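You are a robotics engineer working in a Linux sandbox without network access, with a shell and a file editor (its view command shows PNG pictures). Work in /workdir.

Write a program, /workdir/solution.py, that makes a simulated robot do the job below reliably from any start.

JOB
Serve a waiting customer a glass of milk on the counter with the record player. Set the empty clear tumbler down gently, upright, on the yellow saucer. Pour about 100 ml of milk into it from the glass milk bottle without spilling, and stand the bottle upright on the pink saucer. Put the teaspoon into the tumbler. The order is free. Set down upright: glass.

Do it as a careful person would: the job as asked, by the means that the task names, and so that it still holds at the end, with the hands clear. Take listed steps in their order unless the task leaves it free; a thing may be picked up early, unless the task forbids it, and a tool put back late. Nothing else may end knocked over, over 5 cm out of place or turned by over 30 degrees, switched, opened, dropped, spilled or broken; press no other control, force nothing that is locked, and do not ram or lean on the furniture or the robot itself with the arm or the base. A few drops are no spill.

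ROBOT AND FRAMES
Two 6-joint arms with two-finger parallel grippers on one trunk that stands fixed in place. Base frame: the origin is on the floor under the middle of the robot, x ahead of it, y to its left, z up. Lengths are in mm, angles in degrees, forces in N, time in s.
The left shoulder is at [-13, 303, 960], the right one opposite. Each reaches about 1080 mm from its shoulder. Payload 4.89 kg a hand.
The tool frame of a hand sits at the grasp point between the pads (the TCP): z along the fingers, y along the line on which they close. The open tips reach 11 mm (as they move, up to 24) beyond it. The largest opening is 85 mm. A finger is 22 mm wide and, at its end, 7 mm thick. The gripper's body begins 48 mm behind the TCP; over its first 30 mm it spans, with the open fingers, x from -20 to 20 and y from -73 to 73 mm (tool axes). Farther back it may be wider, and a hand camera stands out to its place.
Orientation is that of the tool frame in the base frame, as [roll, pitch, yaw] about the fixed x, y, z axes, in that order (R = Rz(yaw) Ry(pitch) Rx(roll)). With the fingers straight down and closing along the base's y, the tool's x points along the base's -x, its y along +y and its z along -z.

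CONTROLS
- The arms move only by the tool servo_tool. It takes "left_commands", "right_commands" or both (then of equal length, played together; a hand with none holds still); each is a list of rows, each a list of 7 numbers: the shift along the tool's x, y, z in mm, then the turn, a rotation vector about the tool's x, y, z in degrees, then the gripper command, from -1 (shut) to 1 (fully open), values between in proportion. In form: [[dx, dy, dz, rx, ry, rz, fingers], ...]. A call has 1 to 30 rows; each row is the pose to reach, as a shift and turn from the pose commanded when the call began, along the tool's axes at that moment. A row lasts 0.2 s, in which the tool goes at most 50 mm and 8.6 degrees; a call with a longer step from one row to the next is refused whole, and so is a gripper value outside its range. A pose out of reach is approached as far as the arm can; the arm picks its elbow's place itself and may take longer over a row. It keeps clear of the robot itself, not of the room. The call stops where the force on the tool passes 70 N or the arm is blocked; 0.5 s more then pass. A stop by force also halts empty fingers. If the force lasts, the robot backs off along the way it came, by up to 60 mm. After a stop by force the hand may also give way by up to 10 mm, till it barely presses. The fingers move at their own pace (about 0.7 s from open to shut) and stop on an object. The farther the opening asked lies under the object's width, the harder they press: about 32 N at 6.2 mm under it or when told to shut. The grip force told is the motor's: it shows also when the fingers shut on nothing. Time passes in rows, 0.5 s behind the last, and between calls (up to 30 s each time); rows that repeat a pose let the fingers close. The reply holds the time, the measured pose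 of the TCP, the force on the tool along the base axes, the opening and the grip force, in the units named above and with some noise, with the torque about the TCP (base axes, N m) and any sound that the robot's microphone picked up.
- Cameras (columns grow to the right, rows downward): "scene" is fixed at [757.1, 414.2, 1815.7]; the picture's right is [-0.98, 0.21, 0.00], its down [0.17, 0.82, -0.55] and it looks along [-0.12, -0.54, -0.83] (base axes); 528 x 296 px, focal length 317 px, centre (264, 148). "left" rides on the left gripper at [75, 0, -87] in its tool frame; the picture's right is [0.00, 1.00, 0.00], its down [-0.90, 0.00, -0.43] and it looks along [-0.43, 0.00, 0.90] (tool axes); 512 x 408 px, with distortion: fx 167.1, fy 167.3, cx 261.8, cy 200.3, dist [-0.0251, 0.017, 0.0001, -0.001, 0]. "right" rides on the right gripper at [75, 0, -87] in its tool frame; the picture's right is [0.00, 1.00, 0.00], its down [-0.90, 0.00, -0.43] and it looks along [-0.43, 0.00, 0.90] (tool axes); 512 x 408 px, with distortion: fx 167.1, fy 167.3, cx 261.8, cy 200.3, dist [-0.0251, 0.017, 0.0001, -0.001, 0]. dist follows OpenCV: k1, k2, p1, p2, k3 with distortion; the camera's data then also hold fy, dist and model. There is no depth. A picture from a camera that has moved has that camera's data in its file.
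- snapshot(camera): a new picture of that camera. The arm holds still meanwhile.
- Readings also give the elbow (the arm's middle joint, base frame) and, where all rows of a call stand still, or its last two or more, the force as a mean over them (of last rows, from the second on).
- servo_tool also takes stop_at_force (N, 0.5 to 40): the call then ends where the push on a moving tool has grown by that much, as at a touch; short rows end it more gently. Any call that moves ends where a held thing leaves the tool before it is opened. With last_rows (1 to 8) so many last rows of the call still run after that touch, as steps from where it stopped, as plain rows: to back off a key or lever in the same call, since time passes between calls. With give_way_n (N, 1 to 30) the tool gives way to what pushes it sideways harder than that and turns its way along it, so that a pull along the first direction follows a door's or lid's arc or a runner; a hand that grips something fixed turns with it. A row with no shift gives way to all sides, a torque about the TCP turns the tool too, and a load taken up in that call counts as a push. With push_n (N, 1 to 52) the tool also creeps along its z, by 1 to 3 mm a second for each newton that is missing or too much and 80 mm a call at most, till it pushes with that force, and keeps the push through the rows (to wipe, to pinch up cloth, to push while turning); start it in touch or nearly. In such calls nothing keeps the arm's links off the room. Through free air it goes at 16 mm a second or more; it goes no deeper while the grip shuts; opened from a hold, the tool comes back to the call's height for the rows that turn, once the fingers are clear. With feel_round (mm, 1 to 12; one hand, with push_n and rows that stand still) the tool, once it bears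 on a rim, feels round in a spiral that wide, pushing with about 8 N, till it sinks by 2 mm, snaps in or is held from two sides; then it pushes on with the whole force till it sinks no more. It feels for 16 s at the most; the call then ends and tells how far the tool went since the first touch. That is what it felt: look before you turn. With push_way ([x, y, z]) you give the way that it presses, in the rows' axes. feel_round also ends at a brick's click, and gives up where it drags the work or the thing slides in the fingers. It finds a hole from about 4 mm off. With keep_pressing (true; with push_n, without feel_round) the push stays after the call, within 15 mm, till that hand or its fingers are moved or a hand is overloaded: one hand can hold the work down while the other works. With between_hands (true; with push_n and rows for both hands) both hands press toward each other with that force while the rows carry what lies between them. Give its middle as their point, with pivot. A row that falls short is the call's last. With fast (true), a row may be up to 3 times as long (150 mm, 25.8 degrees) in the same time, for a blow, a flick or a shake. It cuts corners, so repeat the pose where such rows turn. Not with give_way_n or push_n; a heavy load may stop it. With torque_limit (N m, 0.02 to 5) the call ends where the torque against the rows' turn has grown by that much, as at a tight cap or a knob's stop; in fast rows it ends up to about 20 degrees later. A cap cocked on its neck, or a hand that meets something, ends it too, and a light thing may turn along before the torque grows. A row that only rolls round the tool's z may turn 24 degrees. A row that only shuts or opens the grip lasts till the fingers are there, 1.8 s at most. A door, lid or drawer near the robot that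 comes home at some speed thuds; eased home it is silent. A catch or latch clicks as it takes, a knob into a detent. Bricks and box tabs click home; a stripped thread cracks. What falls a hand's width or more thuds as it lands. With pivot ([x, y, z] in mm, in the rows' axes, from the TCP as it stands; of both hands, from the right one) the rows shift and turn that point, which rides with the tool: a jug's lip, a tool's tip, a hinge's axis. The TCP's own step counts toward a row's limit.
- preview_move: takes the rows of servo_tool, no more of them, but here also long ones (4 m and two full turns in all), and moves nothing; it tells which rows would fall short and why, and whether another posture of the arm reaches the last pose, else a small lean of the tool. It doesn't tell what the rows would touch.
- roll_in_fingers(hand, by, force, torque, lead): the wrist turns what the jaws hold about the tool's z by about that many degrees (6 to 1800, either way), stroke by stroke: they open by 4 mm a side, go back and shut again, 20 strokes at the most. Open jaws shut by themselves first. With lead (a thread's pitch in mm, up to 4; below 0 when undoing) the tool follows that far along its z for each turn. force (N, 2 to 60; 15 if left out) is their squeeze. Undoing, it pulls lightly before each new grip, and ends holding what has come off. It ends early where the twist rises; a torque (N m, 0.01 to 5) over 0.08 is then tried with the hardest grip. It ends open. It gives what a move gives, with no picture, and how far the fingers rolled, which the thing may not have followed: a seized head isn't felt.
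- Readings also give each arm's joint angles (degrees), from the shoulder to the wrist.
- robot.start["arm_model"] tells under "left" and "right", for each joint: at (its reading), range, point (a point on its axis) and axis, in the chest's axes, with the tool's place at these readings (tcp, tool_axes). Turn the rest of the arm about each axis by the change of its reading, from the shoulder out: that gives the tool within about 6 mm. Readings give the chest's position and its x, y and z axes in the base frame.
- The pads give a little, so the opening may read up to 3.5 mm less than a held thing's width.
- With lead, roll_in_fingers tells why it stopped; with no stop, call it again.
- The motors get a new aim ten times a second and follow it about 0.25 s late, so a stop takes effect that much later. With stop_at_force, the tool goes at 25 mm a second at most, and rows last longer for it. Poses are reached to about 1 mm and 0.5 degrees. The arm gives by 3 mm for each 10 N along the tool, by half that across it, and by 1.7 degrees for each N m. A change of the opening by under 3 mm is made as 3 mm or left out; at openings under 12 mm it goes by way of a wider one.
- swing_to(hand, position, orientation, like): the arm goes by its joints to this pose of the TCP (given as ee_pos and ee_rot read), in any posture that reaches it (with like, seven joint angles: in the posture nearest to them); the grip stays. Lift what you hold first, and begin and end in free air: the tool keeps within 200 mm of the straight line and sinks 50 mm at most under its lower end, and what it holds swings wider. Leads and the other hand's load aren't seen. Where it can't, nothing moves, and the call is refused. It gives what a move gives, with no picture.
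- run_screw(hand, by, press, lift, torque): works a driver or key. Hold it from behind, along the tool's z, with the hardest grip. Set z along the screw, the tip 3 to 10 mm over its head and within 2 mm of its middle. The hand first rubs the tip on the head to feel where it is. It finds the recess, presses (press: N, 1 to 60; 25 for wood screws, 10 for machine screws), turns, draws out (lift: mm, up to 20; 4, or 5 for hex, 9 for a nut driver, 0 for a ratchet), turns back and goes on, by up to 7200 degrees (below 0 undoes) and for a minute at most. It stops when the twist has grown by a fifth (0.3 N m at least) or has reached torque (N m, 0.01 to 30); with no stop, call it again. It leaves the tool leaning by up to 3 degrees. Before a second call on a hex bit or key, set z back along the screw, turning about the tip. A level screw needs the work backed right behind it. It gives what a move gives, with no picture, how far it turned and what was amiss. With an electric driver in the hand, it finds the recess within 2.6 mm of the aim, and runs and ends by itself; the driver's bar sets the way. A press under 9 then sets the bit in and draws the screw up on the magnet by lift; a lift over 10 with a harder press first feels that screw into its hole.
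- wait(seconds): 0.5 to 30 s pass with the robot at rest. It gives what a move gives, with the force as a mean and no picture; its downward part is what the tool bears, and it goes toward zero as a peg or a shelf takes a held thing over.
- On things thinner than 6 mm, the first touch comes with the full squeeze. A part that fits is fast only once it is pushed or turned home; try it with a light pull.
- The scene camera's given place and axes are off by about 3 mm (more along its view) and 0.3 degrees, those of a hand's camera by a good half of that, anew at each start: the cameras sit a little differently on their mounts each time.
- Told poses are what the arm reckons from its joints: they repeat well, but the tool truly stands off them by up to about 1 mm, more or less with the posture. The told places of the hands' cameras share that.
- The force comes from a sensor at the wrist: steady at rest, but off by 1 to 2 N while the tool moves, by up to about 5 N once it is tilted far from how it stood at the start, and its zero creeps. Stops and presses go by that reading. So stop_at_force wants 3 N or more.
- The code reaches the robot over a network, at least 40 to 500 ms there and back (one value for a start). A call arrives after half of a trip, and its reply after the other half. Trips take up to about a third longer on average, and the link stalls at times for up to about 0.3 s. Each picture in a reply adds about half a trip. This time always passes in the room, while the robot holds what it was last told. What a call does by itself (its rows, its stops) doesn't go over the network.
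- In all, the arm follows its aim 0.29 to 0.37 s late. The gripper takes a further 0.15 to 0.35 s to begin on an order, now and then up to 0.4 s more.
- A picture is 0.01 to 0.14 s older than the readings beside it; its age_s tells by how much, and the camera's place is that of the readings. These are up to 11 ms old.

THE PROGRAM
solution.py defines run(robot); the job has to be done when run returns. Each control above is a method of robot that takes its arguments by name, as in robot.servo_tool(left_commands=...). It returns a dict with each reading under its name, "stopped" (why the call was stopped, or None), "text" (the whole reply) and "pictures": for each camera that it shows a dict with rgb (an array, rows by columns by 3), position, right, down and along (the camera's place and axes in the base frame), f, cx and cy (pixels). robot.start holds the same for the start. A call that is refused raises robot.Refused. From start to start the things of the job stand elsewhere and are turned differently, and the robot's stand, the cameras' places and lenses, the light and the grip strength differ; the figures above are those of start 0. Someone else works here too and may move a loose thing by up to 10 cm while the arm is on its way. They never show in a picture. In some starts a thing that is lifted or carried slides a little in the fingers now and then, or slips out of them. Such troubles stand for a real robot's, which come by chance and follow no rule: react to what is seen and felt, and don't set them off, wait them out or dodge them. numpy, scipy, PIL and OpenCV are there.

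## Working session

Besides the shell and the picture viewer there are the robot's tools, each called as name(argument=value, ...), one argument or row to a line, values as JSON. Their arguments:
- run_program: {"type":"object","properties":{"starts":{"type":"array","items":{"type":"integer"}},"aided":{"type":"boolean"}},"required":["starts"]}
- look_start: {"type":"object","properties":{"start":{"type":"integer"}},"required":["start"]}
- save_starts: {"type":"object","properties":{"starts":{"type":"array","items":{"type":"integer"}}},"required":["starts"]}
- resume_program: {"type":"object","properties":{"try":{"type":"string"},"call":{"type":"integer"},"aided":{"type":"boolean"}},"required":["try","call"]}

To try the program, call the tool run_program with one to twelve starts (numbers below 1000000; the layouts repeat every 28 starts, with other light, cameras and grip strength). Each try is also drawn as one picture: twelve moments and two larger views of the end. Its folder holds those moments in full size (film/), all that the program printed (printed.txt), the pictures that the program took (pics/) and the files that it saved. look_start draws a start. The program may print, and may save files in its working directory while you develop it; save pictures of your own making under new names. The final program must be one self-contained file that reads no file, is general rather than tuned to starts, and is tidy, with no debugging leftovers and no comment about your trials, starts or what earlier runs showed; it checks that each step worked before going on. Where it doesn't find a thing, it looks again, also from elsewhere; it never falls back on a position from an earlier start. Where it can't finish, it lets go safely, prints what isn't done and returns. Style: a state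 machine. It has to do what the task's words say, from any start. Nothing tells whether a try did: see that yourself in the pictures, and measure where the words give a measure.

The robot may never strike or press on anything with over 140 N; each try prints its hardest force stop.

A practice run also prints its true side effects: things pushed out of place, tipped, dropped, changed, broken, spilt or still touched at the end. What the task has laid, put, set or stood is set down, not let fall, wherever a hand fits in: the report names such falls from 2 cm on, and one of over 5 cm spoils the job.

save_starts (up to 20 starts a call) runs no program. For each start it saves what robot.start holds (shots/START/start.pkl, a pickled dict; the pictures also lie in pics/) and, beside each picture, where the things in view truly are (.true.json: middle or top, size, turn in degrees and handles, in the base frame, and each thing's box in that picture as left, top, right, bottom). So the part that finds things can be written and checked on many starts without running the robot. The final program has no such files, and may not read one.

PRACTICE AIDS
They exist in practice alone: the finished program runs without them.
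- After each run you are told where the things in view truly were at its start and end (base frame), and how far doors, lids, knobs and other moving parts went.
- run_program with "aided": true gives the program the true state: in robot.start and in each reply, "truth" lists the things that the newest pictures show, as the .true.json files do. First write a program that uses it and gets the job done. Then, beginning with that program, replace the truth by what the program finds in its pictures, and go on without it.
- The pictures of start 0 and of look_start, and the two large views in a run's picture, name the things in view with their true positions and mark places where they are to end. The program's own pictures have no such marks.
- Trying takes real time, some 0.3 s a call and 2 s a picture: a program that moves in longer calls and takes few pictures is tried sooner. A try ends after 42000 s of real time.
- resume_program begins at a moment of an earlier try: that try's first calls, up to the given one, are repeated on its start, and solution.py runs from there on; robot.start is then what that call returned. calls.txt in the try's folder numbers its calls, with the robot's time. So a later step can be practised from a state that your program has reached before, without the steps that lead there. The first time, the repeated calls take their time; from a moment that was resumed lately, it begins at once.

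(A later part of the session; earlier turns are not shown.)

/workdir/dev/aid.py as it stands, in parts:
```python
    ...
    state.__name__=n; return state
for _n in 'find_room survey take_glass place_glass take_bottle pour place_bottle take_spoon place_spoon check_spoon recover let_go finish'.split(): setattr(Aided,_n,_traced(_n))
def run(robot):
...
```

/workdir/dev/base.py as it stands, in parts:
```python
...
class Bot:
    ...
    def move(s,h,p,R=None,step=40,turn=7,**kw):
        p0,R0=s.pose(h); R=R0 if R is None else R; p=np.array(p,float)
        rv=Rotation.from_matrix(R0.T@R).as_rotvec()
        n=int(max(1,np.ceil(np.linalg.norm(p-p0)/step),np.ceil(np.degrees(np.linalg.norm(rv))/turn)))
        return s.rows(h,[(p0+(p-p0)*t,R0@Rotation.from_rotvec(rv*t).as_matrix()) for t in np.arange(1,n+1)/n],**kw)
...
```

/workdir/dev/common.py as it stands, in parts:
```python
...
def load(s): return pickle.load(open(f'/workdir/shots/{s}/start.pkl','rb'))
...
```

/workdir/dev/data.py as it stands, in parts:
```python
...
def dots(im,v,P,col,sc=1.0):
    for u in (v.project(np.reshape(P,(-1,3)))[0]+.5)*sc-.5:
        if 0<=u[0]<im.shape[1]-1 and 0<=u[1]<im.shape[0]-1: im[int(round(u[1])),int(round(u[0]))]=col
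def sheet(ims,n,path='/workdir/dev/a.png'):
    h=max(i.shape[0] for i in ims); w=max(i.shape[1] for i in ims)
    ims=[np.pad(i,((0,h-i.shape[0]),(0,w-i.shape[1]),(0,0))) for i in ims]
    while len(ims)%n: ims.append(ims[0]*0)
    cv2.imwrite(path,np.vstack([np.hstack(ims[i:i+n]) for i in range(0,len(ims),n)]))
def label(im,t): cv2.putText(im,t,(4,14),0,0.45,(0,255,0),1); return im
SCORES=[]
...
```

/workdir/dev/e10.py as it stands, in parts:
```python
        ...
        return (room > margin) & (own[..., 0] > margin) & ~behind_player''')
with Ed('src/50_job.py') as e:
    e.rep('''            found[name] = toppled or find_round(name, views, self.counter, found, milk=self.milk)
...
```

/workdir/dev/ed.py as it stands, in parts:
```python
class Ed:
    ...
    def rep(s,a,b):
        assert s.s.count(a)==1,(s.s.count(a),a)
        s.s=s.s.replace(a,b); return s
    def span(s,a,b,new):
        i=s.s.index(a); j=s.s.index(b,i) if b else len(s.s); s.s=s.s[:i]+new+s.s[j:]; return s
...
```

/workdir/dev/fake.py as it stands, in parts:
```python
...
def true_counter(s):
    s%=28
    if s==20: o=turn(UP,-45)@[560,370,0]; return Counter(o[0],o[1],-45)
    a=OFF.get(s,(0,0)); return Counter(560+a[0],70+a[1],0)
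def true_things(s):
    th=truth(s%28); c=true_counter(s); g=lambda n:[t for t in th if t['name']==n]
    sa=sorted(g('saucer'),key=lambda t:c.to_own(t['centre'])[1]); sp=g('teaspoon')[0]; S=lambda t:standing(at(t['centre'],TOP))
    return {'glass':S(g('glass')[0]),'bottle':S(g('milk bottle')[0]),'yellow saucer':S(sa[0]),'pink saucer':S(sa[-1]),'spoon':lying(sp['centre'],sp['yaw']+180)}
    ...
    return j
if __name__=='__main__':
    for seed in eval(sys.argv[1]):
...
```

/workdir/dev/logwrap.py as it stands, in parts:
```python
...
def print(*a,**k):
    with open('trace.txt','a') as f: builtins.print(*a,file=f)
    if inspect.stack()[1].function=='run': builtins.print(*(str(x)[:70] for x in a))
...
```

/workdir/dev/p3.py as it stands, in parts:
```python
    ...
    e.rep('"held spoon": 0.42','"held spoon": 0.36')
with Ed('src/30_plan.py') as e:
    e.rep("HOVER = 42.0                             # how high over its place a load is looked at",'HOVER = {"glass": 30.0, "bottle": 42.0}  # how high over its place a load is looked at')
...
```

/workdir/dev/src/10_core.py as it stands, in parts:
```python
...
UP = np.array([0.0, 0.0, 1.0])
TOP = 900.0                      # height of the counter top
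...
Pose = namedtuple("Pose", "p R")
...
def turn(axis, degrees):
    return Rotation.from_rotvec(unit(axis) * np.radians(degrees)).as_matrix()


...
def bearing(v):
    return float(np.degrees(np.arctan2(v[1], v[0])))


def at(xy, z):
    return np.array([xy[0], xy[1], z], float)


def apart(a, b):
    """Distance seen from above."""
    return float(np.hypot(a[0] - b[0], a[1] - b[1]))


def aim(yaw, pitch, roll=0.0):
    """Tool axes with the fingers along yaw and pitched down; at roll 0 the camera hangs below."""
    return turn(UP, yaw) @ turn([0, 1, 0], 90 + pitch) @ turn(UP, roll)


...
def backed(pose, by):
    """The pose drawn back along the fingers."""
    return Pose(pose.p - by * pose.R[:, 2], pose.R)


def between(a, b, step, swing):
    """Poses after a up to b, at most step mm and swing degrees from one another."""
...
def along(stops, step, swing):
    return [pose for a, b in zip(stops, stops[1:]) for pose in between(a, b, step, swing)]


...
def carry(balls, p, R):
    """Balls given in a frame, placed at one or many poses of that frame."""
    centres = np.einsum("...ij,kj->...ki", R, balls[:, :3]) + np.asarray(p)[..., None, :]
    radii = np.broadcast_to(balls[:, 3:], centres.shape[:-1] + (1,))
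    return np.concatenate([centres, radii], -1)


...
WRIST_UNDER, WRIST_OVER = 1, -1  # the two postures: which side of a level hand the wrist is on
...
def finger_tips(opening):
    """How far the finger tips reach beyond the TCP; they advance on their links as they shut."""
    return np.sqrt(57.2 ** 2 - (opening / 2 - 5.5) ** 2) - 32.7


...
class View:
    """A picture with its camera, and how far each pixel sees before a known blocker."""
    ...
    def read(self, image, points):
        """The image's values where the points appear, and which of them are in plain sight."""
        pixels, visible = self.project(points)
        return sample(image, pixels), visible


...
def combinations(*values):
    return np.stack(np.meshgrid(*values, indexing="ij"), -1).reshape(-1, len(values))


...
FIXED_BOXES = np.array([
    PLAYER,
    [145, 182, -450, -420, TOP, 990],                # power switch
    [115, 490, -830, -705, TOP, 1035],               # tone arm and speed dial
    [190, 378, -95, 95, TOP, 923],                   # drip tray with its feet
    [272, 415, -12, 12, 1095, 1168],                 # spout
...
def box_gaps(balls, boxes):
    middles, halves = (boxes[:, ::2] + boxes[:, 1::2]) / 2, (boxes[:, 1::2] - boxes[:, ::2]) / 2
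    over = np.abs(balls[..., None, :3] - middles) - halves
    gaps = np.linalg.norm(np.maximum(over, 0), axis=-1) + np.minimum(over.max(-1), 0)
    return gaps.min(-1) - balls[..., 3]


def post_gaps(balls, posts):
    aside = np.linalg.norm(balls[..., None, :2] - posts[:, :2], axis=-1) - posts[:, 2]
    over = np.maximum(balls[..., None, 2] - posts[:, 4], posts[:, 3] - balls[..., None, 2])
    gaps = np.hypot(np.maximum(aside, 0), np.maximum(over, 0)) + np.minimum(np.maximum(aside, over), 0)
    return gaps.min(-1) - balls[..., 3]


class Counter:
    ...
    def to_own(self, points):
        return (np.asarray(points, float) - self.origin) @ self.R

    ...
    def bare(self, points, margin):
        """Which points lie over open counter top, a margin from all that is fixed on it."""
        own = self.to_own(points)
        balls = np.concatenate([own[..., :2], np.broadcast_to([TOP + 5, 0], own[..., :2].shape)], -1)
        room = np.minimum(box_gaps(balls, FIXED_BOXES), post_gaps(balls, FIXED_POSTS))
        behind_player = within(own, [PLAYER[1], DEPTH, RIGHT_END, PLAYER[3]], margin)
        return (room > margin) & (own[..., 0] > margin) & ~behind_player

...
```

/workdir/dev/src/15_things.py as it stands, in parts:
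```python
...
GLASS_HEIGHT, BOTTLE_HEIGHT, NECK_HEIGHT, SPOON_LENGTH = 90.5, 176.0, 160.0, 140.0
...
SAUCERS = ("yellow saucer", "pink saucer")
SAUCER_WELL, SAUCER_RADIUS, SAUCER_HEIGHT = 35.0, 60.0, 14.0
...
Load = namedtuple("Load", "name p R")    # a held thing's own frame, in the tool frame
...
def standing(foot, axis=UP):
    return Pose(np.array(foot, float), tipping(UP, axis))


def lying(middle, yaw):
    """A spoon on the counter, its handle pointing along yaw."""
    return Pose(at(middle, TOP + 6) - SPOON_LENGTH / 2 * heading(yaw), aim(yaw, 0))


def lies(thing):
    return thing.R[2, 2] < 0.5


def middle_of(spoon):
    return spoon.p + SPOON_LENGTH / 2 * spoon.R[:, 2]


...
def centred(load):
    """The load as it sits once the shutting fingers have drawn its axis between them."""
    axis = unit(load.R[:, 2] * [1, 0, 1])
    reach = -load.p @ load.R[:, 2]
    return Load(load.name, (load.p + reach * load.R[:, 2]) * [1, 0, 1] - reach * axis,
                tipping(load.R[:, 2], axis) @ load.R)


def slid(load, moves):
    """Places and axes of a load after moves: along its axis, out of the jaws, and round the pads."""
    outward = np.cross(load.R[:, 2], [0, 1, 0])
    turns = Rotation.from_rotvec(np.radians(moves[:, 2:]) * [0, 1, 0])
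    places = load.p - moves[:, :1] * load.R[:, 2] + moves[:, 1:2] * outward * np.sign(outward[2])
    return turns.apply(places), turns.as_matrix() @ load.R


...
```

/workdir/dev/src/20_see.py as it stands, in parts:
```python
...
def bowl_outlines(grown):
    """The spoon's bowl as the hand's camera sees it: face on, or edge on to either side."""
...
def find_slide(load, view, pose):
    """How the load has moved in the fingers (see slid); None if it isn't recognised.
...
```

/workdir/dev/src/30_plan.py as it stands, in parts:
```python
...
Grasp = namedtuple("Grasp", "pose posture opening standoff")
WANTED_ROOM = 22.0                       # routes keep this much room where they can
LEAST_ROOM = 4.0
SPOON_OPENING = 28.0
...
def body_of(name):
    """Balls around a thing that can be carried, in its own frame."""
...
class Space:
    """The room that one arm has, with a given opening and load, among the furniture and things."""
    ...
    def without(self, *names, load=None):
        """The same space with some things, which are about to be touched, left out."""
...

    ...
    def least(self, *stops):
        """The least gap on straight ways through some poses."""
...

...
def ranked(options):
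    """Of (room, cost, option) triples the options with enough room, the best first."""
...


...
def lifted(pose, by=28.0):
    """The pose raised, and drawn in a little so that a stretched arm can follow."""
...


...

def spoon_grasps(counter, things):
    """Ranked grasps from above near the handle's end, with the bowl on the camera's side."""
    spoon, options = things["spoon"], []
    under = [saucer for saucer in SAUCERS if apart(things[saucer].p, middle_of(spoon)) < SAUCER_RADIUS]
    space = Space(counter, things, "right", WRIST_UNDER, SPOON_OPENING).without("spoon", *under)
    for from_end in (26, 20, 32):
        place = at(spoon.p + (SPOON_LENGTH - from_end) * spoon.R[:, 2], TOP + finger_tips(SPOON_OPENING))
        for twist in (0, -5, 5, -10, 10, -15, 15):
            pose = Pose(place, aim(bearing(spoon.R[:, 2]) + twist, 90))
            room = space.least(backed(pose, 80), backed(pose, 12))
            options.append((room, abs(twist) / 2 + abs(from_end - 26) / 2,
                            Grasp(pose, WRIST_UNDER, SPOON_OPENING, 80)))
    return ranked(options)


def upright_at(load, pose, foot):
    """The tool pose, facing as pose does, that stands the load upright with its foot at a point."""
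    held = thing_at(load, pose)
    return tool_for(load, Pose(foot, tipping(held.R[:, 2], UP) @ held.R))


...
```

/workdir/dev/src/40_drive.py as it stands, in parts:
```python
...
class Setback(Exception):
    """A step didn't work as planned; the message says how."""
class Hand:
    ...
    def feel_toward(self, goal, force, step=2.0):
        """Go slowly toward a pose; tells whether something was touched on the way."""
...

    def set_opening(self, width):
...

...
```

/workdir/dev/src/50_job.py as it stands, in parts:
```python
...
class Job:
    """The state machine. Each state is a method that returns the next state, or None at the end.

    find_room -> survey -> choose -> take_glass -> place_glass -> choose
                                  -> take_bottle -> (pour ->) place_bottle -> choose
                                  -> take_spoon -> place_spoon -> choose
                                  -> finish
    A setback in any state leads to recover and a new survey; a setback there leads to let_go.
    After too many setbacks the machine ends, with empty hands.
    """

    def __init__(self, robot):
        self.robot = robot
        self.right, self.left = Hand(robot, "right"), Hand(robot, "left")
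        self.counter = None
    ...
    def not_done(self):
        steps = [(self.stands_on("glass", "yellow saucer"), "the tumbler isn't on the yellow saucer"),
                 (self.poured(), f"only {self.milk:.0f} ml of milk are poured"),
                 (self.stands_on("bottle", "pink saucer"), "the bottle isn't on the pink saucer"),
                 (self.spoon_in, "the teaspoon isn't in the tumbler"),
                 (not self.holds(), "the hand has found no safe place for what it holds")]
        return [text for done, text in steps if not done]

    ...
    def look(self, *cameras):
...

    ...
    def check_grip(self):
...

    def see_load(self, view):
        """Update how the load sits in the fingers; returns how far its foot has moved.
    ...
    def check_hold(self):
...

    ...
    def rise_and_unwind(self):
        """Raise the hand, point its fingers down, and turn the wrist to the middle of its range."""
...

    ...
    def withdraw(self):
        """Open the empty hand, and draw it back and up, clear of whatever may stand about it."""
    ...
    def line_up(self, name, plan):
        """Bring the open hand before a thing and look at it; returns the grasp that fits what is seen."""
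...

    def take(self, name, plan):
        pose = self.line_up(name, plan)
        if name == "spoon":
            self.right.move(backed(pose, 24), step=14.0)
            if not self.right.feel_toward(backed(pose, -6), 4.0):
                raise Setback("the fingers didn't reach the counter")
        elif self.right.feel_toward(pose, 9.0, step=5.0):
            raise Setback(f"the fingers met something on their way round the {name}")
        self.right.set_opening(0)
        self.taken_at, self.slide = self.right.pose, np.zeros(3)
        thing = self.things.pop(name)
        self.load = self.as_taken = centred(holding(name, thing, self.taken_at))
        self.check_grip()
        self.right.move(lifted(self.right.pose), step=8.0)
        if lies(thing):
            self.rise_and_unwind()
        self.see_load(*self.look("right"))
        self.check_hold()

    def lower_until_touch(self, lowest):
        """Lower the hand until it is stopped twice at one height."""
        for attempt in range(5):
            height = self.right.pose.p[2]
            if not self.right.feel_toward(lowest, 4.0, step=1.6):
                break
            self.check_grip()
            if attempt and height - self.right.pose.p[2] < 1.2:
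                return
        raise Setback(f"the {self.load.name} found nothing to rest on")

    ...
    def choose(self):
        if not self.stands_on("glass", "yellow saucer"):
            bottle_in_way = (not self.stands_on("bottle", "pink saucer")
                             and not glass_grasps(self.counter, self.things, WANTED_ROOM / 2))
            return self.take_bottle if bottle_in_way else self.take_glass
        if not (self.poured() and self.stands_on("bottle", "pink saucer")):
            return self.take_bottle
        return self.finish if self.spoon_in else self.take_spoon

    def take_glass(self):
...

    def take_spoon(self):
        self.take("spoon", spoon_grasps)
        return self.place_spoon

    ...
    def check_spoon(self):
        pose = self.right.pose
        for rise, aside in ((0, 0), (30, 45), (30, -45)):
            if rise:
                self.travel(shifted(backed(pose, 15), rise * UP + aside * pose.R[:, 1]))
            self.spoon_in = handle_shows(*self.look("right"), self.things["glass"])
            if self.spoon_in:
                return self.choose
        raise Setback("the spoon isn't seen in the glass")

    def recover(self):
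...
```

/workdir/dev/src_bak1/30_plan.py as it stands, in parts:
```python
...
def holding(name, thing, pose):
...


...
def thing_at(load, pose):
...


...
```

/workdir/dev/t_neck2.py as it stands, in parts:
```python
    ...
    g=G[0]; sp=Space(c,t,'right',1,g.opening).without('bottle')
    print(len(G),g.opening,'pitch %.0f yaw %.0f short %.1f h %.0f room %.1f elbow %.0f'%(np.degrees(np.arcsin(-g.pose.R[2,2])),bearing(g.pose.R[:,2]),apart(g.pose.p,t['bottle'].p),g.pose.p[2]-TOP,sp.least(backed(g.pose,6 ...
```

```bash
cd /workdir/dev; cat ed.py; python - <<'E'
from ed import Ed
with Ed('src/30_plan.py') as e:
    e.span('def spoon_grasps(counter, things):','def upright_at(','''def spoon_grasps(counter, things, from_ends=(26, 20, 32), twists=(0, -5, 5, -10, 10, -15, 15), least=LEAST_ROOM):
    """Ranked grasps from above near the handle's end, with the bowl on the camera's side."""
    spoon, options = things["spoon"], []
    under = [saucer for saucer in SAUCERS if apart(things[saucer].p, middle_of(spoon)) < SAUCER_RADIUS]
    space = Space(counter, things, "right", WRIST_UNDER, SPOON_OPENING).without("spoon", *under)
    for from_end, twist in combinations(from_ends, twists):
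        place = at(spoon.p + (SPOON_LENGTH - from_end) * spoon.R[:, 2], TOP + finger_tips(SPOON_OPENING))
        pose = Pose(place, aim(bearing(spoon.R[:, 2]) + twist, 90))
        room = space.least(backed(pose, 80), backed(pose, 12))
        if room >= least and counter.to_own(place)[0] > 0:
            options.append((room, abs((twist + 90) % 180 - 90) / 2 + abs(from_end - from_ends[0]) ** 0.6,
                            Grasp(pose, WRIST_UNDER, SPOON_OPENING, 80)))
    return ranked(options)


def spoon_pinches(counter, things):
    """Grasps anywhere on the handle and either way round, fit only for drawing the spoon along."""
    return spoon_grasps(counter, things, (50, 6, 20, 35, 65, 80, 92), (0, -20, 20, 180, 160, -160))


def spoon_shift(space, pose):
    """The pose to which the pinched spoon is drawn, so that the end of its handle lies free; or None."""
    def spoon_gaps(poses):
        balls = np.array([carry(body_of("spoon"), *thing_at(space.load, each)) for each in poses])
        balls[..., 2] = TOP + SAUCER_HEIGHT
        return post_gaps(balls, space.posts).min(1), space.counter.bare(balls[-1, :, :3], 15).all()

    options = combinations([25, 50, 80, 120], np.arange(0, 360, 30), [0, -30, 30, -60, 60, -100, 100])
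    for far, way, twist in sorted(options, key=lambda option: option[0] + abs(option[2])):
        goal = Pose(pose.p + far * turn(UP, way) @ pose.R[:, 0], turn(UP, twist) @ pose.R)
        gaps, ends_on_counter = spoon_gaps([pose, *between(pose, goal, 8, 5)])
        things = {**space.things, "spoon": thing_at(space.load, goal)}
        if (ends_on_counter and gaps[-1] > 15 and gaps.min() > min(gaps[0], 2) - 2
                and space.without().least(backed(pose, 8), backed(goal, 8)) > 0
                and spoon_grasps(space.counter, things, [26], [0], WANTED_ROOM / 2)):
            return goal
    return None


''')
E
grep -n "def spoon_shift" -A24 src/30_plan.py | tail -8
```

```text
class Ed:
    def __init__(s,p): s.p='/workdir/dev/'+p; s.s=open(s.p).read()
    def rep(s,a,b):
        assert s.s.count(a)==1,(s.s.count(a),a)
        s.s=s.s.replace(a,b); return s
    def span(s,a,b,new):
        i=s.s.index(a); j=s.s.index(b,i) if b else len(s.s); s.s=s.s[:i]+new+s.s[j:]; return s
    def __enter__(s): return s
    def __exit__(s,t,*a):
        if t is None: open(s.p,'w').write(s.s)
234-
235-
236-def upright_at(load, pose, foot):
237-    """The tool pose, facing as pose does, that stands the load upright with its foot at a point."""
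238-    held = thing_at(load, pose)
239-    return tool_for(load, Pose(foot, tipping(held.R[:, 2], UP) @ held.R))
240-
241-
```

```bash
cd /workdir/dev; python - <<'E'
from ed import Ed
with Ed('src/30_plan.py') as e:
    e.span('def spoon_grasps(counter, things,','def upright_at(','''def handle_grasps(counter, things, from_ends, twists, least):
    """Ranked grasps on the spoon's handle from above; untwisted, the bowl is on the camera's side."""
    spoon, options = things["spoon"], []
    under = [saucer for saucer in SAUCERS if apart(things[saucer].p, middle_of(spoon)) < SAUCER_RADIUS]
    space = Space(counter, things, "right", WRIST_UNDER, SPOON_OPENING).without("spoon", *under)
    for from_end, twist in combinations(from_ends, twists):
        place = at(spoon.p + (SPOON_LENGTH - from_end) * spoon.R[:, 2], TOP + finger_tips(SPOON_OPENING))
        pose = Pose(place, aim(bearing(spoon.R[:, 2]) + twist, 90))
        room = space.least(backed(pose, 80), backed(pose, 12))
        if room >= least and counter.to_own(place)[0] > 0:
            options.append((room, abs((twist + 90) % 180 - 90) / 2 + abs(from_end - from_ends[0]) ** 0.6,
                            Grasp(pose, WRIST_UNDER, SPOON_OPENING, 80)))
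    return ranked(options)


def spoon_grasps(counter, things, least=LEAST_ROOM):
    """Grasps near the handle's end, fit for the glass; none where a saucer's rim may hold that end down."""
    end = things["spoon"].p + SPOON_LENGTH * things["spoon"].R[:, 2]
    if min(apart(end, things[saucer].p) for saucer in SAUCERS) < SAUCER_RADIUS - 3:
        return []
    return handle_grasps(counter, things, (26, 20, 32), (0, -5, 5, -10, 10, -15, 15), least)


def spoon_pinches(counter, things):
    """Grasps anywhere on the handle and either way round, fit only for drawing the spoon along."""
    return handle_grasps(counter, things, (50, 6, 20, 35, 65, 80, 92), (0, -20, 20, 180, 160, -160), LEAST_ROOM)


def spoon_shift(space, pose):
    """The pose to which the pinched spoon is drawn over the counter, so that it lies free; or None."""
    options = combinations([25, 50, 80, 120], np.arange(0, 360, 30), [0, -30, 30, -60, 60, -100, 100])
    for far, way, twist in sorted(options, key=lambda option: option[0] + abs(option[2])):
        goal = Pose(pose.p + far * turn(UP, way) @ pose.R[:, 0], turn(UP, twist) @ pose.R)
        spoons = [thing_at(space.load, each) for each in [pose, *between(pose, goal, 8, 5)]]
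        balls = np.array([carry(body_of("spoon"), at(spoon.p, TOP + 18), spoon.R) for spoon in spoons])
        gaps = np.minimum(space.counter.gaps(balls), post_gaps(balls, space.posts))
        if ((gaps > np.minimum(gaps[0], 2) - 2).all() and space.counter.bare(balls[-1, :, :3], 20).all()
                and post_gaps(balls[-1], space.posts).min() > 12
                and space.without().least(backed(pose, 12), backed(goal, 12)) > 0
                and spoon_grasps(space.counter, {**space.things, "spoon": spoons[-1]}, 0.7 * WANTED_ROOM)):
            return goal
    return None


''')
with Ed('src/50_job.py') as e:
    e.rep('''                                  -> take_spoon -> place_spoon -> choose
''','''                                  -> take_spoon -> place_spoon -> check_spoon -> choose
                                  -> shift_spoon -> survey
''')
    e.span('    def take(self, name, plan):','    def lower_until_touch','''    def grip(self, name, plan):
        pose = self.line_up(name, plan)
        if name == "spoon":
            self.right.move(backed(pose, 24), step=14.0)
            if not self.right.feel_toward(backed(pose, -6), 4.0):
                raise Setback("the fingers didn't reach the counter")
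        elif self.right.feel_toward(pose, 9.0, step=5.0):
            raise Setback(f"the fingers met something on their way round the {name}")
        self.right.set_opening(0)
        self.taken_at, self.slide = self.right.pose, np.zeros(3)
        self.load = self.as_taken = centred(holding(name, self.things.pop(name), self.taken_at))
        self.check_grip()

    def take(self, name, plan):
        from_above = lies(self.things[name])
        self.grip(name, plan)
        self.right.move(lifted(self.right.pose), step=8.0)
        if from_above:
            self.rise_and_unwind()
        self.see_load(*self.look("right"))
        self.check_hold()

''')
    e.rep('''        return self.finish if self.spoon_in else self.take_spoon
''','''        if self.spoon_in:
            return self.finish
        return self.take_spoon if spoon_grasps(self.counter, self.things) else self.shift_spoon
''')
    e.rep('''    def take_spoon(self):
''','''    def shift_spoon(self):
        self.grip("spoon", spoon_pinches)
        start = backed(self.taken_at, 4)
        goal = spoon_shift(self.space(), start)
        if goal is None:
            raise Setback("there is no room to draw the spoon free")
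        self.right.move(start, goal, step=6.0, swing=4.0)
        self.load = None
        self.withdraw()
        return self.survey

    def take_spoon(self):
''')
with Ed('aid.py') as e:
    e.rep("place_bottle take_spoon","place_bottle shift_spoon take_spoon")
E
cat > t_shift.py <<'E'
import sys; sys.argv=['x']
exec(open('fake.py').read().replace("if __name__=='__main__':","if 0:"))
from collections import Counter as C
rng=np.random.default_rng(0); res=C(); bad=[]; tm=[]
for s in range(28):
    c=true_counter(s); th=true_things(s); th['glass']=standing(at(th['yellow saucer'].p,905)); th['bottle']=standing(at(th['pink saucer'].p,907)); s0=middle_of(th['spoon'])
    n=0
    while n<14:
        a=rng.random(); m=s0*(1-a)+a*(th['glass'].p+[-60,-60,0])+rng.normal(size=3)*55; sp=lying(m,rng.uniform(0,360))
        b=carry(body_of('spoon'),*sp)
        if not c.bare(sp.p+55*sp.R[:,2],3) or box_gaps(np.c_[c.to_own(b[:,:3]),b[:,3]-4],FIXED_BOXES).min()<0: continue
        if min((np.linalg.norm(b[:,:2]-th[k].p[:2],axis=1)-np.where(b[:,3]>10,30,4)).min() for k in SAUCERS)<42: continue
        n+=1; t={**th,'spoon':sp}
        if spoon_grasps(c,t): res['direct']+=1; continue
        g=spoon_pinches(c,t)
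        if not g: res['no pinch']+=1; bad.append((s,'np',sp)); continue
        o={k:v for k,v in t.items() if k!='spoon'}; t0=time.time()
        goal=spoon_shift(Space(c,o,'right',1,8,holding('spoon',sp,g[0].pose)),backed(g[0].pose,4)); tm.append(time.time()-t0)
        res['shift' if goal else 'no goal']+=1
        if not goal: bad.append((s,'ng',sp))
print(res,np.max(tm))
for s,k,sp in bad:
    c=true_counter(s); ys=true_things(s)['yellow saucer'].p; b=carry(body_of('spoon'),*sp)
    print(s,k,c.to_own(middle_of(sp))[:2],'yaw %.0f'%(bearing(sp.R[:,2])-c.yaw),'dist to saucer',np.linalg.norm(b[[0,2,5,8],:2]-ys[:2],axis=1))
E
export OMP_NUM_THREADS=1 OPENBLAS_NUM_THREADS=1; time python t_shift.py
```

```text
Counter({'direct': 330, 'no goal': 57, 'no pinch': 5}) 3.7083704471588135
0 ng [  15.  -337.5] yaw 152 dist to saucer [248.3 233.6 225.3 223.5]
0 ng [  -4.2 -334.2] yaw -126 dist to saucer [180.  217.7 254.7 292. ]
0 ng [  13.  -238.6] yaw -171 dist to saucer [115.  129.  151.6 179.6]
0 ng [   3.6 -303.5] yaw 129 dist to saucer [233.9 208.7 189.4 176.5]
0 ng [ 131.8 -207.3] yaw 149 dist to saucer [161.1 123.6  89.5  60.9]
1 ng [ 218.7 -249.9] yaw 124 dist to saucer [165.1 127.   91.8  60.9]
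1 ng [ 180.4 -227.7] yaw 23 dist to saucer [128.9  99.2  79.8  76.5]
1 np [ 205.9 -209.6] yaw 170 dist to saucer [102.   77.   68.1  79.4]
2 ng [   0.5 -305.6] yaw -173 dist to saucer [142.5 159.7 183.2 211. ]
2 ng [  -4.6 -296.4] yaw 153 dist to saucer [166.6 162.1 167.  180.1]
3 ng [  13.3 -243.5] yaw -178 dist to saucer [139.3 150.6 169.9 194.9]
3 ng [   5.4 -317.9] yaw 128 dist to saucer [262.1 237.1 217.3 202.9]
4 ng [  -7.  -371.3] yaw -180 dist to saucer [162.  175.5 195.5 220.4]
4 ng [  72.7 -289.7] yaw 28 dist to saucer [118.5  87.2  66.6  65. ]
4 ng [  19.5 -409.3] yaw 175 dist to saucer [201.7 203.8 213.1 228.5]
4 ng [   4.1 -466.5] yaw 152 dist to saucer [281.5 269.1 262.4 261.2]
5 np [ 157.8 -368. ] yaw 3 dist to saucer [147.1 133.5 130.9 139.4]
5 ng [  85.7 -398.2] yaw -79 dist to saucer [138.8 167.1 198.1 231.4]
6 ng [ 136.3 -367.4] yaw -123 dist to saucer [206.6 236.1 267.1 299.8]
6 ng [  85.  -237.6] yaw 65 dist to saucer [177.2 137.5  99.5  62.1]
7 ng [ 197.3 -229.2] yaw 0 dist to saucer [123.7  94.5  76.2  75.1]
7 ng [  16.7 -248.7] yaw -179 dist to saucer [193.4 229.7 265.7 302.3]
8 ng [ 133.6 -171.6] yaw 25 dist to saucer [142.4 106.2  75.2  54.7]
9 ng [  13.  -406.3] yaw 143 dist to saucer [207.2 194.3 189.1 191.7]
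9 ng [  -0.5 -439.7] yaw 132 dist to saucer [252.1 233.  219.9 213.1]
9 ng [  23.  -435.7] yaw -143 dist to saucer [169.  201.  234.2 268.7]
9 ng [ 137.7 -295.7] yaw 178 dist to saucer [106.8  75.9  57.8  62.4]
9 ng [  17.9 -322.3] yaw 139 dist to saucer [128.  120.1 124.8 140.3]
9 ng [  72.2 -321.5] yaw 35 dist to saucer [138.3 102.1  71.1  51.5]
10 ng [  27.2 -146.6] yaw 64 dist to saucer [125.2  97.1  80.2  80. ]
10 ng [  10.  -273.4] yaw 150 dist to saucer [169.3 167.2 174.1 188.7]
10 ng [   6.7 -205.7] yaw 118 dist to saucer [139.9 128.  127.7 138.6]
10 ng [  -5.  -340.8] yaw 166 dist to saucer [222.4 228.7 240.9 258.3]
11 ng [  76.  -223.5] yaw 88 dist to saucer [173.1 133.1  94.7  56.5]
12 ng [ 124.  -197.2] yaw 103 dist to saucer [118.8  93.7  81.7  86.8]
14 ng [  10.6 -238.1] yaw 118 dist to saucer [173.4 146.3 126.9 117.3]
14 ng [   1.5 -245.9] yaw -143 dist to saucer [100.  135.4 171.3 208.2]
15 ng [  19.9 -109.6] yaw 100 dist to saucer [91.5 65.2 57.5 72.9]
16 np [ 154.6 -104.3] yaw -31 dist to saucer [105.2  73.3  54.1  58.6]
16 ng [  27.6 -289.9] yaw 157 dist to saucer [164.5 173.1 189.1 211.1]
17 ng [  41.5 -256.7] yaw 44 dist to saucer [168.9 129.3  91.3  54.2]
17 ng [   2.4 -254.6] yaw -121 dist to saucer [ 89.8 126.  162.5 199.7]
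17 ng [   1.4 -387.5] yaw -101 dist to saucer [195.1 233.2 270.3 307.8]
18 ng [ 163. -226.] yaw 112 dist to saucer [116.4  82.9  58.7  54.8]
18 np [ 178.4 -224.8] yaw 147 dist to saucer [98.6 72.  62.1 74.1]
18 ng [ 219.7 -235.8] yaw 59 dist to saucer [121.8  89.4  66.5  61.9]
19 ng [   3.8 -310.1] yaw 163 dist to saucer [212.1 212.4 219.6 233.1]
19 ng [  99.1 -231.6] yaw 112 dist to saucer [165.9 127.6  92.2  60.7]
20 ng [ 123.8 -165.4] yaw -61 dist to saucer [119.1  95.6  85.4  91.8]
22 ng [   5.8 -400.5] yaw 137 dist to saucer [216.6 226.  241.1 261. ]
23 np [ 26.1 -91.8] yaw -1 dist to saucer [100.   70.3  55.8  65.2]
23 ng [  58.4 -251.5] yaw 55 dist to saucer [150.8 115.8  86.5  67.1]
23 ng [  28.7 -356.9] yaw -160 dist to saucer [191.8 203.9 221.9 244.7]
24 ng [  27.2 -333.2] yaw -180 dist to saucer [221.  224.4 234.1 249.4]
24 ng [  34.1 -179.4] yaw 98 dist to saucer [127.9  93.3  66.   54.6]
24 ng [  17.2 -224.9] yaw -157 dist to saucer [ 92.2 117.7 148.5 182.2]
26 ng [   6.1 -303.3] yaw 175 dist to saucer [178.6 186.9 202.1 223. ]
26 ng [  -4.2 -335.2] yaw -157 dist to saucer [187.3 214.2 243.5 275. ]
26 ng [  -6.6 -212.4] yaw -180 dist to saucer [ 92.  117.5 148.2 181.9]
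27 ng [  91.7 -412.2] yaw -74 dist to saucer [291.6 328.4 364.4 400.9]
27 ng [  23.8 -285.2] yaw 131 dist to saucer [262.8 241.5 225.9 216.1]
27 ng [  17.3 -271.3] yaw 135 dist to saucer [247.4 230.1 219.1 214.5]
real	1m36.643s
user	1m35.283s
sys	0m0.412s
```

```bash
cd /workdir/dev; sed -i 's/spoons\[-1\]}, 0.7 \* WANTED_ROOM)/spoons[-1]}, WANTED_ROOM \/ 2)/' src/30_plan.py; export OMP_NUM_THREADS=1 OPENBLAS_NUM_THREADS=1; time python t_shift.py
```

```text
Counter({'direct': 330, 'shift': 56, 'no pinch': 5, 'no goal': 1}) 0.2985858917236328
1 np [ 205.9 -209.6] yaw 170 dist to saucer [102.   77.   68.1  79.4]
5 np [ 157.8 -368. ] yaw 3 dist to saucer [147.1 133.5 130.9 139.4]
15 ng [  19.9 -109.6] yaw 100 dist to saucer [91.5 65.2 57.5 72.9]
16 np [ 154.6 -104.3] yaw -31 dist to saucer [105.2  73.3  54.1  58.6]
18 np [ 178.4 -224.8] yaw 147 dist to saucer [98.6 72.  62.1 74.1]
23 np [ 26.1 -91.8] yaw -1 dist to saucer [100.   70.3  55.8  65.2]
real	0m14.895s
user	0m14.568s
sys	0m0.058s
```

```bash
cd /workdir/dev; cat > t_sp8.py <<'E'
from data import *
import data
np.set_printoptions(precision=1,suppress=True,linewidth=200)
S=pickle.load(open('sp7.pkl','rb'))
def view_of(s):
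    v=View(s['pic'],np.array([[0,0,0,1.]])); v.free=cv2.resize(s['free'],v.rgb.shape[1::-1],interpolation=cv2.INTER_NEAREST); return v
def true_move(s):
    b=Load(*s['base']); mv=combinations(np.arange(-15,30,.5),[0],np.arange(-70,20,.5)); p,R=slid(b,mv); c=p+70*R[:,:,2]
    return mv[np.linalg.norm((c-s['q'])[:,[0,2]],axis=1).argmin()]
if __name__=='__main__':
    out=[]
    mv=combinations(np.arange(-15,30,1.),[0],np.arange(-70,16,1.))
    for k,s in enumerate(S):
        v=view_of(s); b=Load(*s['base']); P=Pose(*s['P']); t=true_move(s); m=find_slide(b,v,P)
        print(k,s['r'],s['i'],s['st'][:4],'w',s['w'],'true',t[[0,2]],'est',None if m is None else m[[0,2]],'sc %.2f'%SCORES[-1],'y %.1f'%s['q'][1],'<<<' if m is None or abs(m[0]-t[0])>5 or abs(m[2]-t[2])>6 else '')
E
export OMP_NUM_THREADS=1 OPENBLAS_NUM_THREADS=1; time python t_sp8.py
```

```text
0 007_0 161 take w 8.4 true [-0.5  3. ] est [-1.7  2.4] sc 0.87 y 0.2 
1 007_0 166 plac w 8.4 true [-1.5  3. ] est [-2.8  4.4] sc 0.62 y -0.1 
2 008_14 150 gras w 9.3 true [-0.5  1. ] est [-1.5  1.7] sc 0.86 y -0.6 
3 008_14 154 plac w 9.3 true [-0.5  2. ] est [-2.2  1.5] sc 0.56 y 0.2 
4 008_2 163 gras w 8.8 true [-1.  1.] est [-1.7  1.7] sc 0.93 y -0.3 
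5 008_2 167 plac w 8.3 true [-2.   1.5] est [-3.2  3.2] sc 0.71 y 0.4 
6 008_20 150 gras w 9.4 true [0.  1.5] est [-1.3 -0.1] sc 0.80 y 0.1 
7 008_20 154 plac w 9.4 true [0.  0.5] est [-1.1  1.6] sc 0.60 y -0.1 
8 008_20 158 plac w 9.0 true [-1.5  4. ] est None sc 0.27 y -0.0 <<<
9 008_3 158 gras w 9.2 true [0.  0.5] est [-0.9  1.2] sc 0.78 y -0.5 
10 008_3 162 plac w 8.8 true [0.5 1. ] est [-1.9  1.5] sc 0.65 y -0.1 
11 008_3 166 plac w 8.8 true [-1.5  5. ] est None sc 0.31 y 0.7 <<<
12 010_10 102 take w 8.8 true [-0.5  1.5] est [-0.9  3.1] sc 0.72 y -0.2 
13 010_10 106 plac w 8.8 true [-1.  3.] est [-0.5  2.6] sc 0.85 y 0.8 
14 010_18 128 take w 8.8 true [-3.5  1.5] est [-4.9  2.7] sc 0.54 y -0.5 
15 010_18 132 plac w 8.8 true [-4.  1.] est [-4.8 -0.9] sc 0.66 y 0.7 
16 010_22 168 take w 8.8 true [-7.   1.5] est [-6.8  0.1] sc 0.61 y 0.6 
17 010_22 172 plac w 8.8 true [-6.   1.5] est [-7.9  0.8] sc 0.91 y 1.2 
18 010_5 144 take w 3.0 true [-7.5  9.5] est [-1.4 -0.7] sc 0.71 y -2.6 <<<
19 010_6 98 take w 8.6 true [-1.5  1. ] est [-1.5  0.9] sc 0.92 y 0.8 
20 010_6 102 plac w 8.3 true [-2.  3.] est [-3.4  2.4] sc 0.73 y 0.3 
21 010_7 102 take w 9.2 true [4. 1.] est [2.4 2.5] sc 1.04 y -0.9 
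22 010_7 106 plac w 9.2 true [5.  1.5] est [2.6 2.5] sc 1.15 y -0.7 
23 010_9 98 take w 8.8 true [-0.5  1. ] est [-1.8  1.1] sc 0.88 y -0.5 
24 010_9 102 plac w 8.8 true [-2.  0.] est [-2.9  1.9] sc 1.09 y -0.6 
25 012_13 135 take w 8.9 true [1. 1.] est [-1.6  0.8] sc 0.89 y -0.6 
26 012_13 139 plac w 8.9 true [-0.5  0.5] est [-1.8 -0.2] sc 0.97 y -1.5 
27 012_15 135 take w 9.2 true [-1.  2.] est [-1.5  0.7] sc 0.83 y 0.6 
28 012_15 139 plac w 9.2 true [-1.  1.] est [-1.4  0.9] sc 0.88 y 0.1 
29 012_19 141 take w 9.2 true [0.5 1. ] est [0.2 1.9] sc 0.93 y -0.2 
30 012_19 145 plac w 8.8 true [1.5 2.5] est [-0.8  2.5] sc 0.83 y -0.4 
31 012_20 144 take w 9.4 true [1. 2.] est [-0.8  0.3] sc 0.86 y 0.1 
32 012_20 148 plac w 9.4 true [0.  0.5] est [-0.6  0.7] sc 0.82 y -0.1 
33 012_21 139 take w 9.2 true [1. 2.] est [0.2 0.3] sc 0.88 y 0.6 
34 012_21 143 plac w 9.2 true [1.5 1. ] est [0.5 1.4] sc 0.95 y 0.6 
35 012_23 138 take w 9.2 true [0.5 1.5] est [-0.5  0.4] sc 0.76 y 1.4 
36 012_23 142 plac w 9.2 true [0.5 0.5] est [-1.9  2.4] sc 0.77 y 0.1 
37 012_25 139 take w 9.2 true [0.  1.5] est [-0.4  1.8] sc 0.83 y -0.6 
38 012_25 143 plac w 9.2 true [0.5 1.5] est [-0.8  1.5] sc 0.79 y 0.9 
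39 012_26 141 take w 9.2 true [5. 1.] est [3.6 2.4] sc 0.79 y -0.7 
40 012_26 145 plac w 9.2 true [6. 1.] est [3.6 1.8] sc 0.94 y 0.1 
41 012_27 135 take w 8.8 true [-2.5  2. ] est [-2.8  1.6] sc 0.91 y 0.1 
42 012_27 139 plac w 8.8 true [-2.5  1. ] est [-2.6  1.1] sc 0.87 y -0.1 
43 014_0 138 take w 9.2 true [2. 1.] est [1.6 1. ] sc 0.74 y -0.3 
44 014_0 141 face w 9.2 true [1.5 1. ] est [0.8 1.2] sc 0.78 y 0.2 
45 014_16 212 take w 9.2 true [1. 2.] est [0.  1.2] sc 0.74 y 0.6 
46 014_16 215 face w 8.7 true [1. 0.] est [-0.8  2.8] sc 0.84 y 0.2 
47 014_17 144 take w 9.3 true [3.  1.5] est [-0.9  6.2] sc 0.70 y -0.8 
48 014_17 147 face w 9.3 true [3.5 0. ] est [1.9 1.3] sc 0.78 y -0.8 
49 014_18 140 take w 2.9 true [-4.   3.5] est [ 11.  -17.3] sc 0.75 y -2.8 <<<
50 014_18 143 face w 2.9 true [-4.   2.5] est [-1.1 -1.7] sc 0.59 y -2.5 
51 014_18 146 face w 2.9 true [-4.   3.5] est [-1.2 -1.3] sc 0.66 y -2.3 
52 014_2 180 take w 8.3 true [2. 1.] est [0.2 2.3] sc 0.75 y -0.4 
53 014_2 183 face w 8.3 true [1. 1.] est [-0.4  0.9] sc 0.98 y -0.0 
54 014_22 209 take w 8.8 true [-3.   1.5] est [-3.6 -0.4] sc 0.65 y 0.3 
55 014_22 212 face w 8.8 true [-3.  2.] est [-4.4  1.8] sc 0.91 y 0.2 
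56 014_24 140 take w 9.2 true [-1.  2.] est [0.2 1.8] sc 0.71 y 0.4 
57 014_24 143 face w 9.2 true [-1.  1.] est [-1.7  0.9] sc 0.78 y -0.0 
58 014_3 172 take w 8.8 true [-2.  1.] est [-3.   1.4] sc 1.02 y 1.1 
59 014_3 175 face w 8.8 true [-2.5  0.5] est [-3.   1.1] sc 0.84 y 0.6 
60 015_31 144 take w 2.4 true [-1.5 -2.5] est [ 21.8 -33.2] sc 0.70 y -3.0 <<<
61 015_31 147 face w 2.4 true [-1. -4.] est [-0.1  5.2] sc 0.46 y -2.7 <<<
62 015_31 150 face w 2.4 true [-1. -4.] est [  4.1 -13.1] sc 0.48 y -2.3 <<<
63 015_31 153 face w 2.4 true [-1.5 -3.5] est [0.7 7.4] sc 0.49 y -3.3 <<<
64 015_31 156 face w 2.4 true [-1. -3.] est [ 2.2 -8.3] sc 0.56 y -2.9 
65 015_31 196 take w 2.9 true [-6.   9.5] est [  8.8 -14.9] sc 0.75 y -2.8 <<<
66 015_31 199 face w 2.9 true [-6.  8.] est [ 2.4 -9.4] sc 0.48 y -2.8 <<<
67 015_31 202 face w 2.9 true [-6.5  9. ] est [-2.8 -0.7] sc 0.49 y -3.0 <<<
68 015_31 205 face w 2.9 true [-6.5  9.5] est [-2.8 -1. ] sc 0.65 y -2.2 <<<
69 015_33 141 take w 8.7 true [-4.5  1. ] est [-7.3  3.1] sc 0.70 y 0.3 
70 015_33 144 face w 8.7 true [-5.   2.5] est [-6.7  2.6] sc 0.84 y 0.4 
71 015_34 150 take w 9.1 true [1.5 1. ] est [0.1 1.4] sc 0.89 y 0.1 
72 015_34 153 face w 8.4 true [-0.5  1.5] est [-1.5  1.3] sc 0.80 y -0.8 
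73 015_35 140 take w 9.2 true [1.5 2. ] est [1.2 2. ] sc 0.89 y 0.5 
74 015_35 143 face w 9.2 true [2. 1.] est [1.7 1.2] sc 0.92 y -0.2 
75 015_36 169 take w 9.2 true [3.  1.5] est [1.3 2.5] sc 0.92 y 0.6 
76 015_36 172 face w 9.2 true [4.  0.5] est [2.6 1.7] sc 0.90 y -0.2 
77 015_37 141 take w 8.5 true [-3.5 -0.5] est [-4.7  0.5] sc 0.68 y -0.0 
78 015_37 144 face w 8.5 true [-3.  -1.5] est [-4.4  0.2] sc 0.84 y 0.4 
79 015_38 146 take w 8.8 true [-0.5  2. ] est [-2.8  0.1] sc 0.75 y 1.3 
80 015_38 149 face w 8.8 true [-1.   1.5] est [-1.4  0.8] sc 0.76 y 0.8 
81 015_39 204 take w 9.3 true [-0.5  1.5] est [-2.7  2.5] sc 0.81 y -0.4 
82 015_40 143 take w 8.8 true [-1.5  1.5] est [-1.1  0.8] sc 0.77 y 0.2 
83 015_40 146 face w 8.8 true [-1.   1.5] est [-2.6  2. ] sc 0.78 y 0.5 
84 015_42 228 take w 3.6 true [1.5 5.5] est [  1.  -53.2] sc 0.60 y 0.1 <<<
85 015_42 231 face w 3.6 true [1.5 5.5] est None sc 0.34 y -0.0 <<<
86 015_42 303 take w 8.8 true [ 4. -3.] est [ 2.6 -6.2] sc 0.94 y -0.7 
87 015_42 306 face w 8.8 true [ 5. -3.] est [ 3.2 -7.8] sc 0.65 y -0.8 
88 015_48 218 take w 9.1 true [0.  1.5] est [-2.7  0.6] sc 0.76 y 0.8 
89 015_48 221 face w 9.1 true [-0.5  1. ] est [-0.8 -0.1] sc 0.62 y 0.3 
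90 015_50 140 take w 8.4 true [-3.  2.] est [-2.7  1.1] sc 0.72 y 0.0 
91 015_50 143 face w 8.4 true [-2.5  1.5] est [-3.4  1.2] sc 0.82 y -0.7 
real	0m45.517s
user	0m44.357s
sys	0m0.650s
```

```bash
cd /workdir/dev; cat > t_sp9.py <<'E'
from t_sp8 import *
ims=[]
for k in (18,49,50,60,61,64,65,66,68,84,85,86):
    s=S[k]; v=view_of(s); b=Load(*s['base']); P=Pose(*s['P']); t=true_move(s); im=vis(v,4)
    p,R=slid(b,t[None]); p=P.p+P.R@p[0]; R=P.R@R[0]
    for o in bowl_outlines(0)[4::3]: dots(im,v,p+o@R.T,(0,255,0),4)
    dots(im,v,p+np.linspace([0,0,40],[0,0,140],20)@R.T,(0,0,255),4)
    ims.append(label(im[4*190:4*400,4*215:4*310].copy(),f'{k} {t[[0,2]]}'))
sheet(ims,6); im=cv2.imread('a.png'); cv2.imwrite('a.png',cv2.resize(im,None,fx=.8,fy=.8,interpolation=cv2.INTER_AREA))
E
python t_sp9.py
```

```text
(no output)
```

View /workdir/dev/a.png

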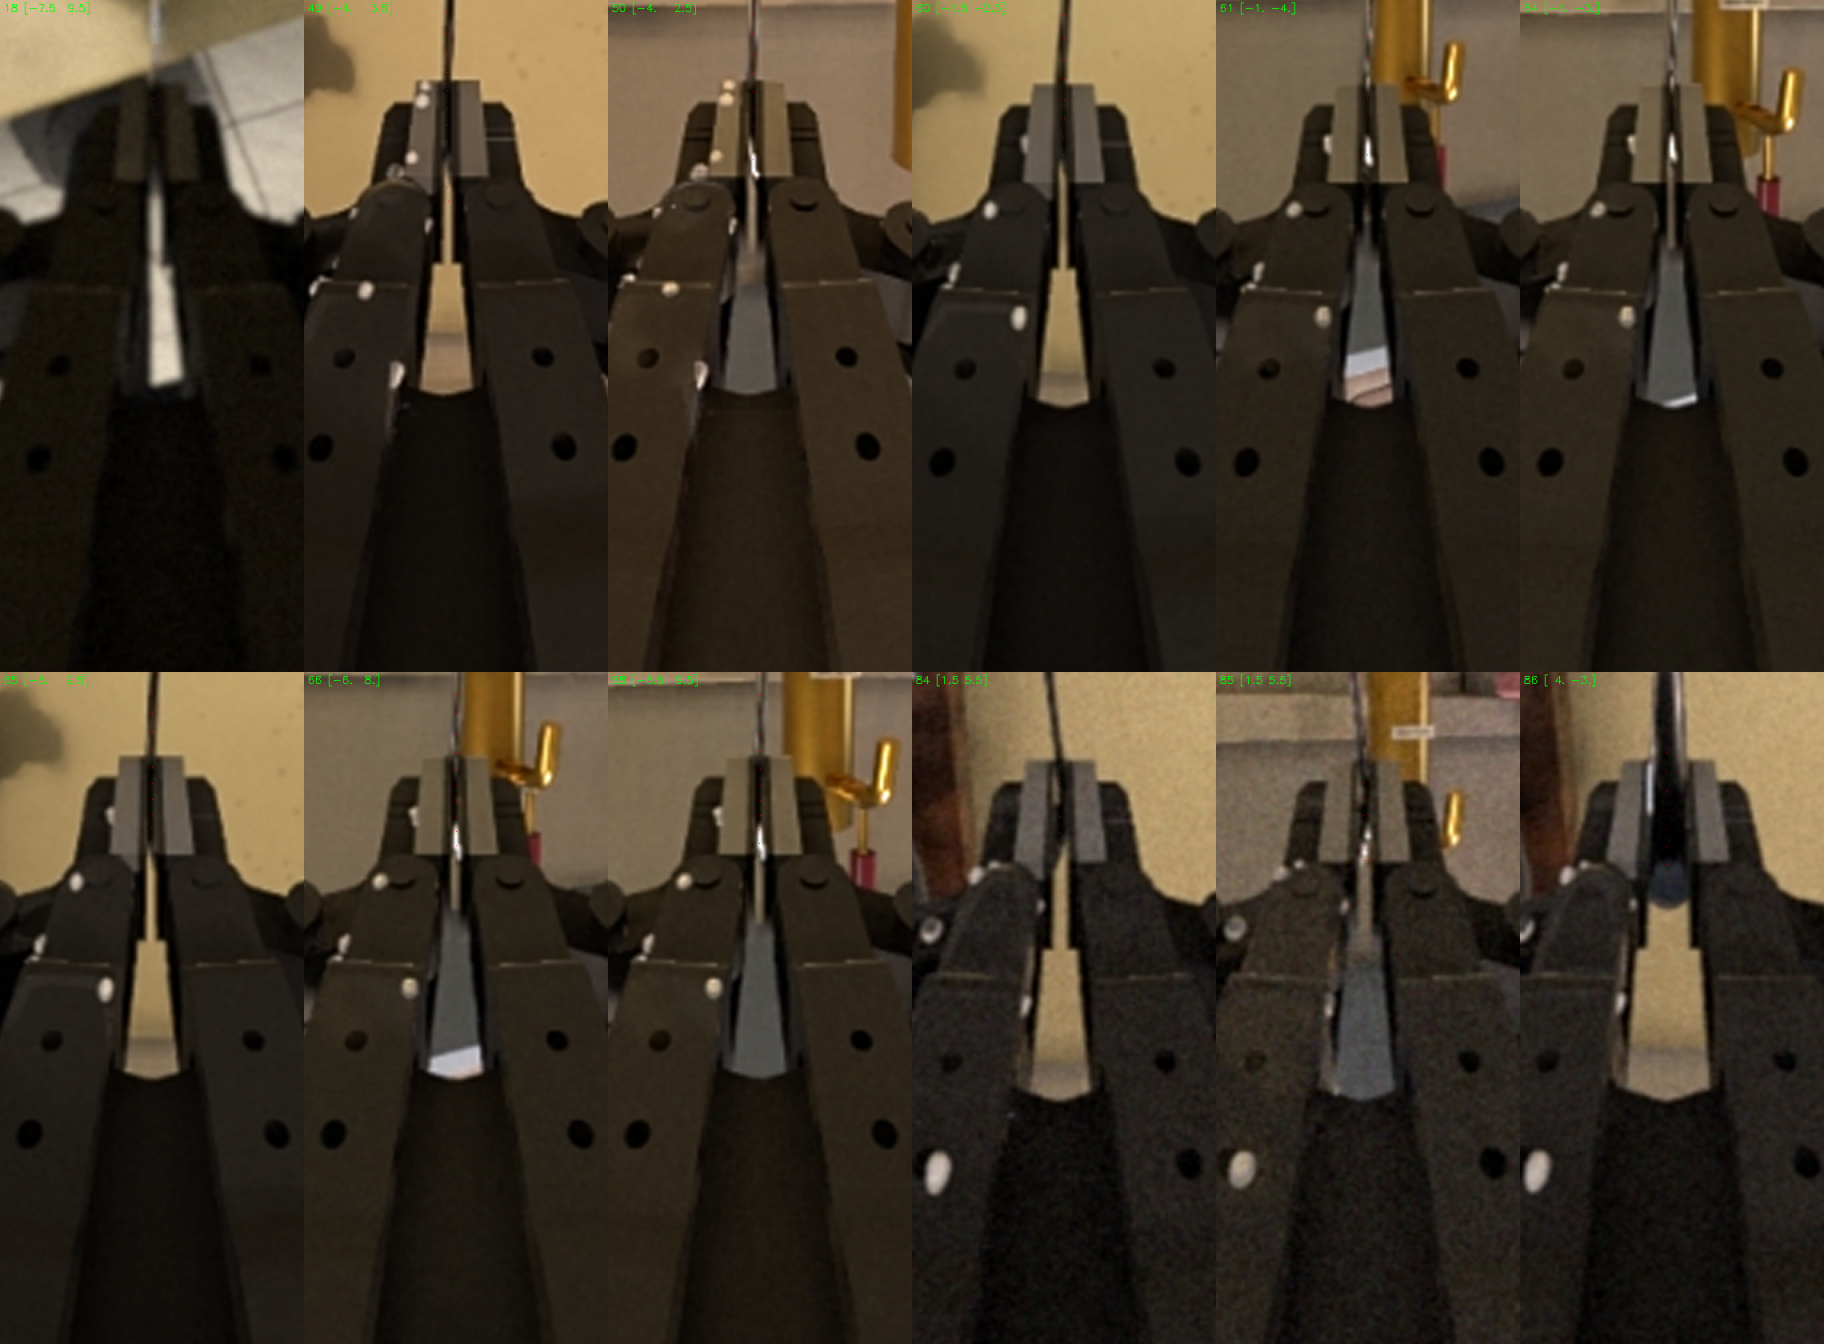

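```bash
cd /workdir/dev; sed -i 's/im\[4\*190:4\*400,4\*215:4\*310\]/im[4*70:4*230,4*225:4*300]/; s/fx=.8,fy=.8/fx=1,fy=1/; s/dots(im,v,p+o@R.T,(0,255,0),4)/[cv2.circle(im,(int(u[0]),int(u[1])),1,(0,255,0),-1) for u in (v.project(p+o@R.T)[0]+.5)*4]/' t_sp9.py; python t_sp9.py
```

```text
(no output)
```

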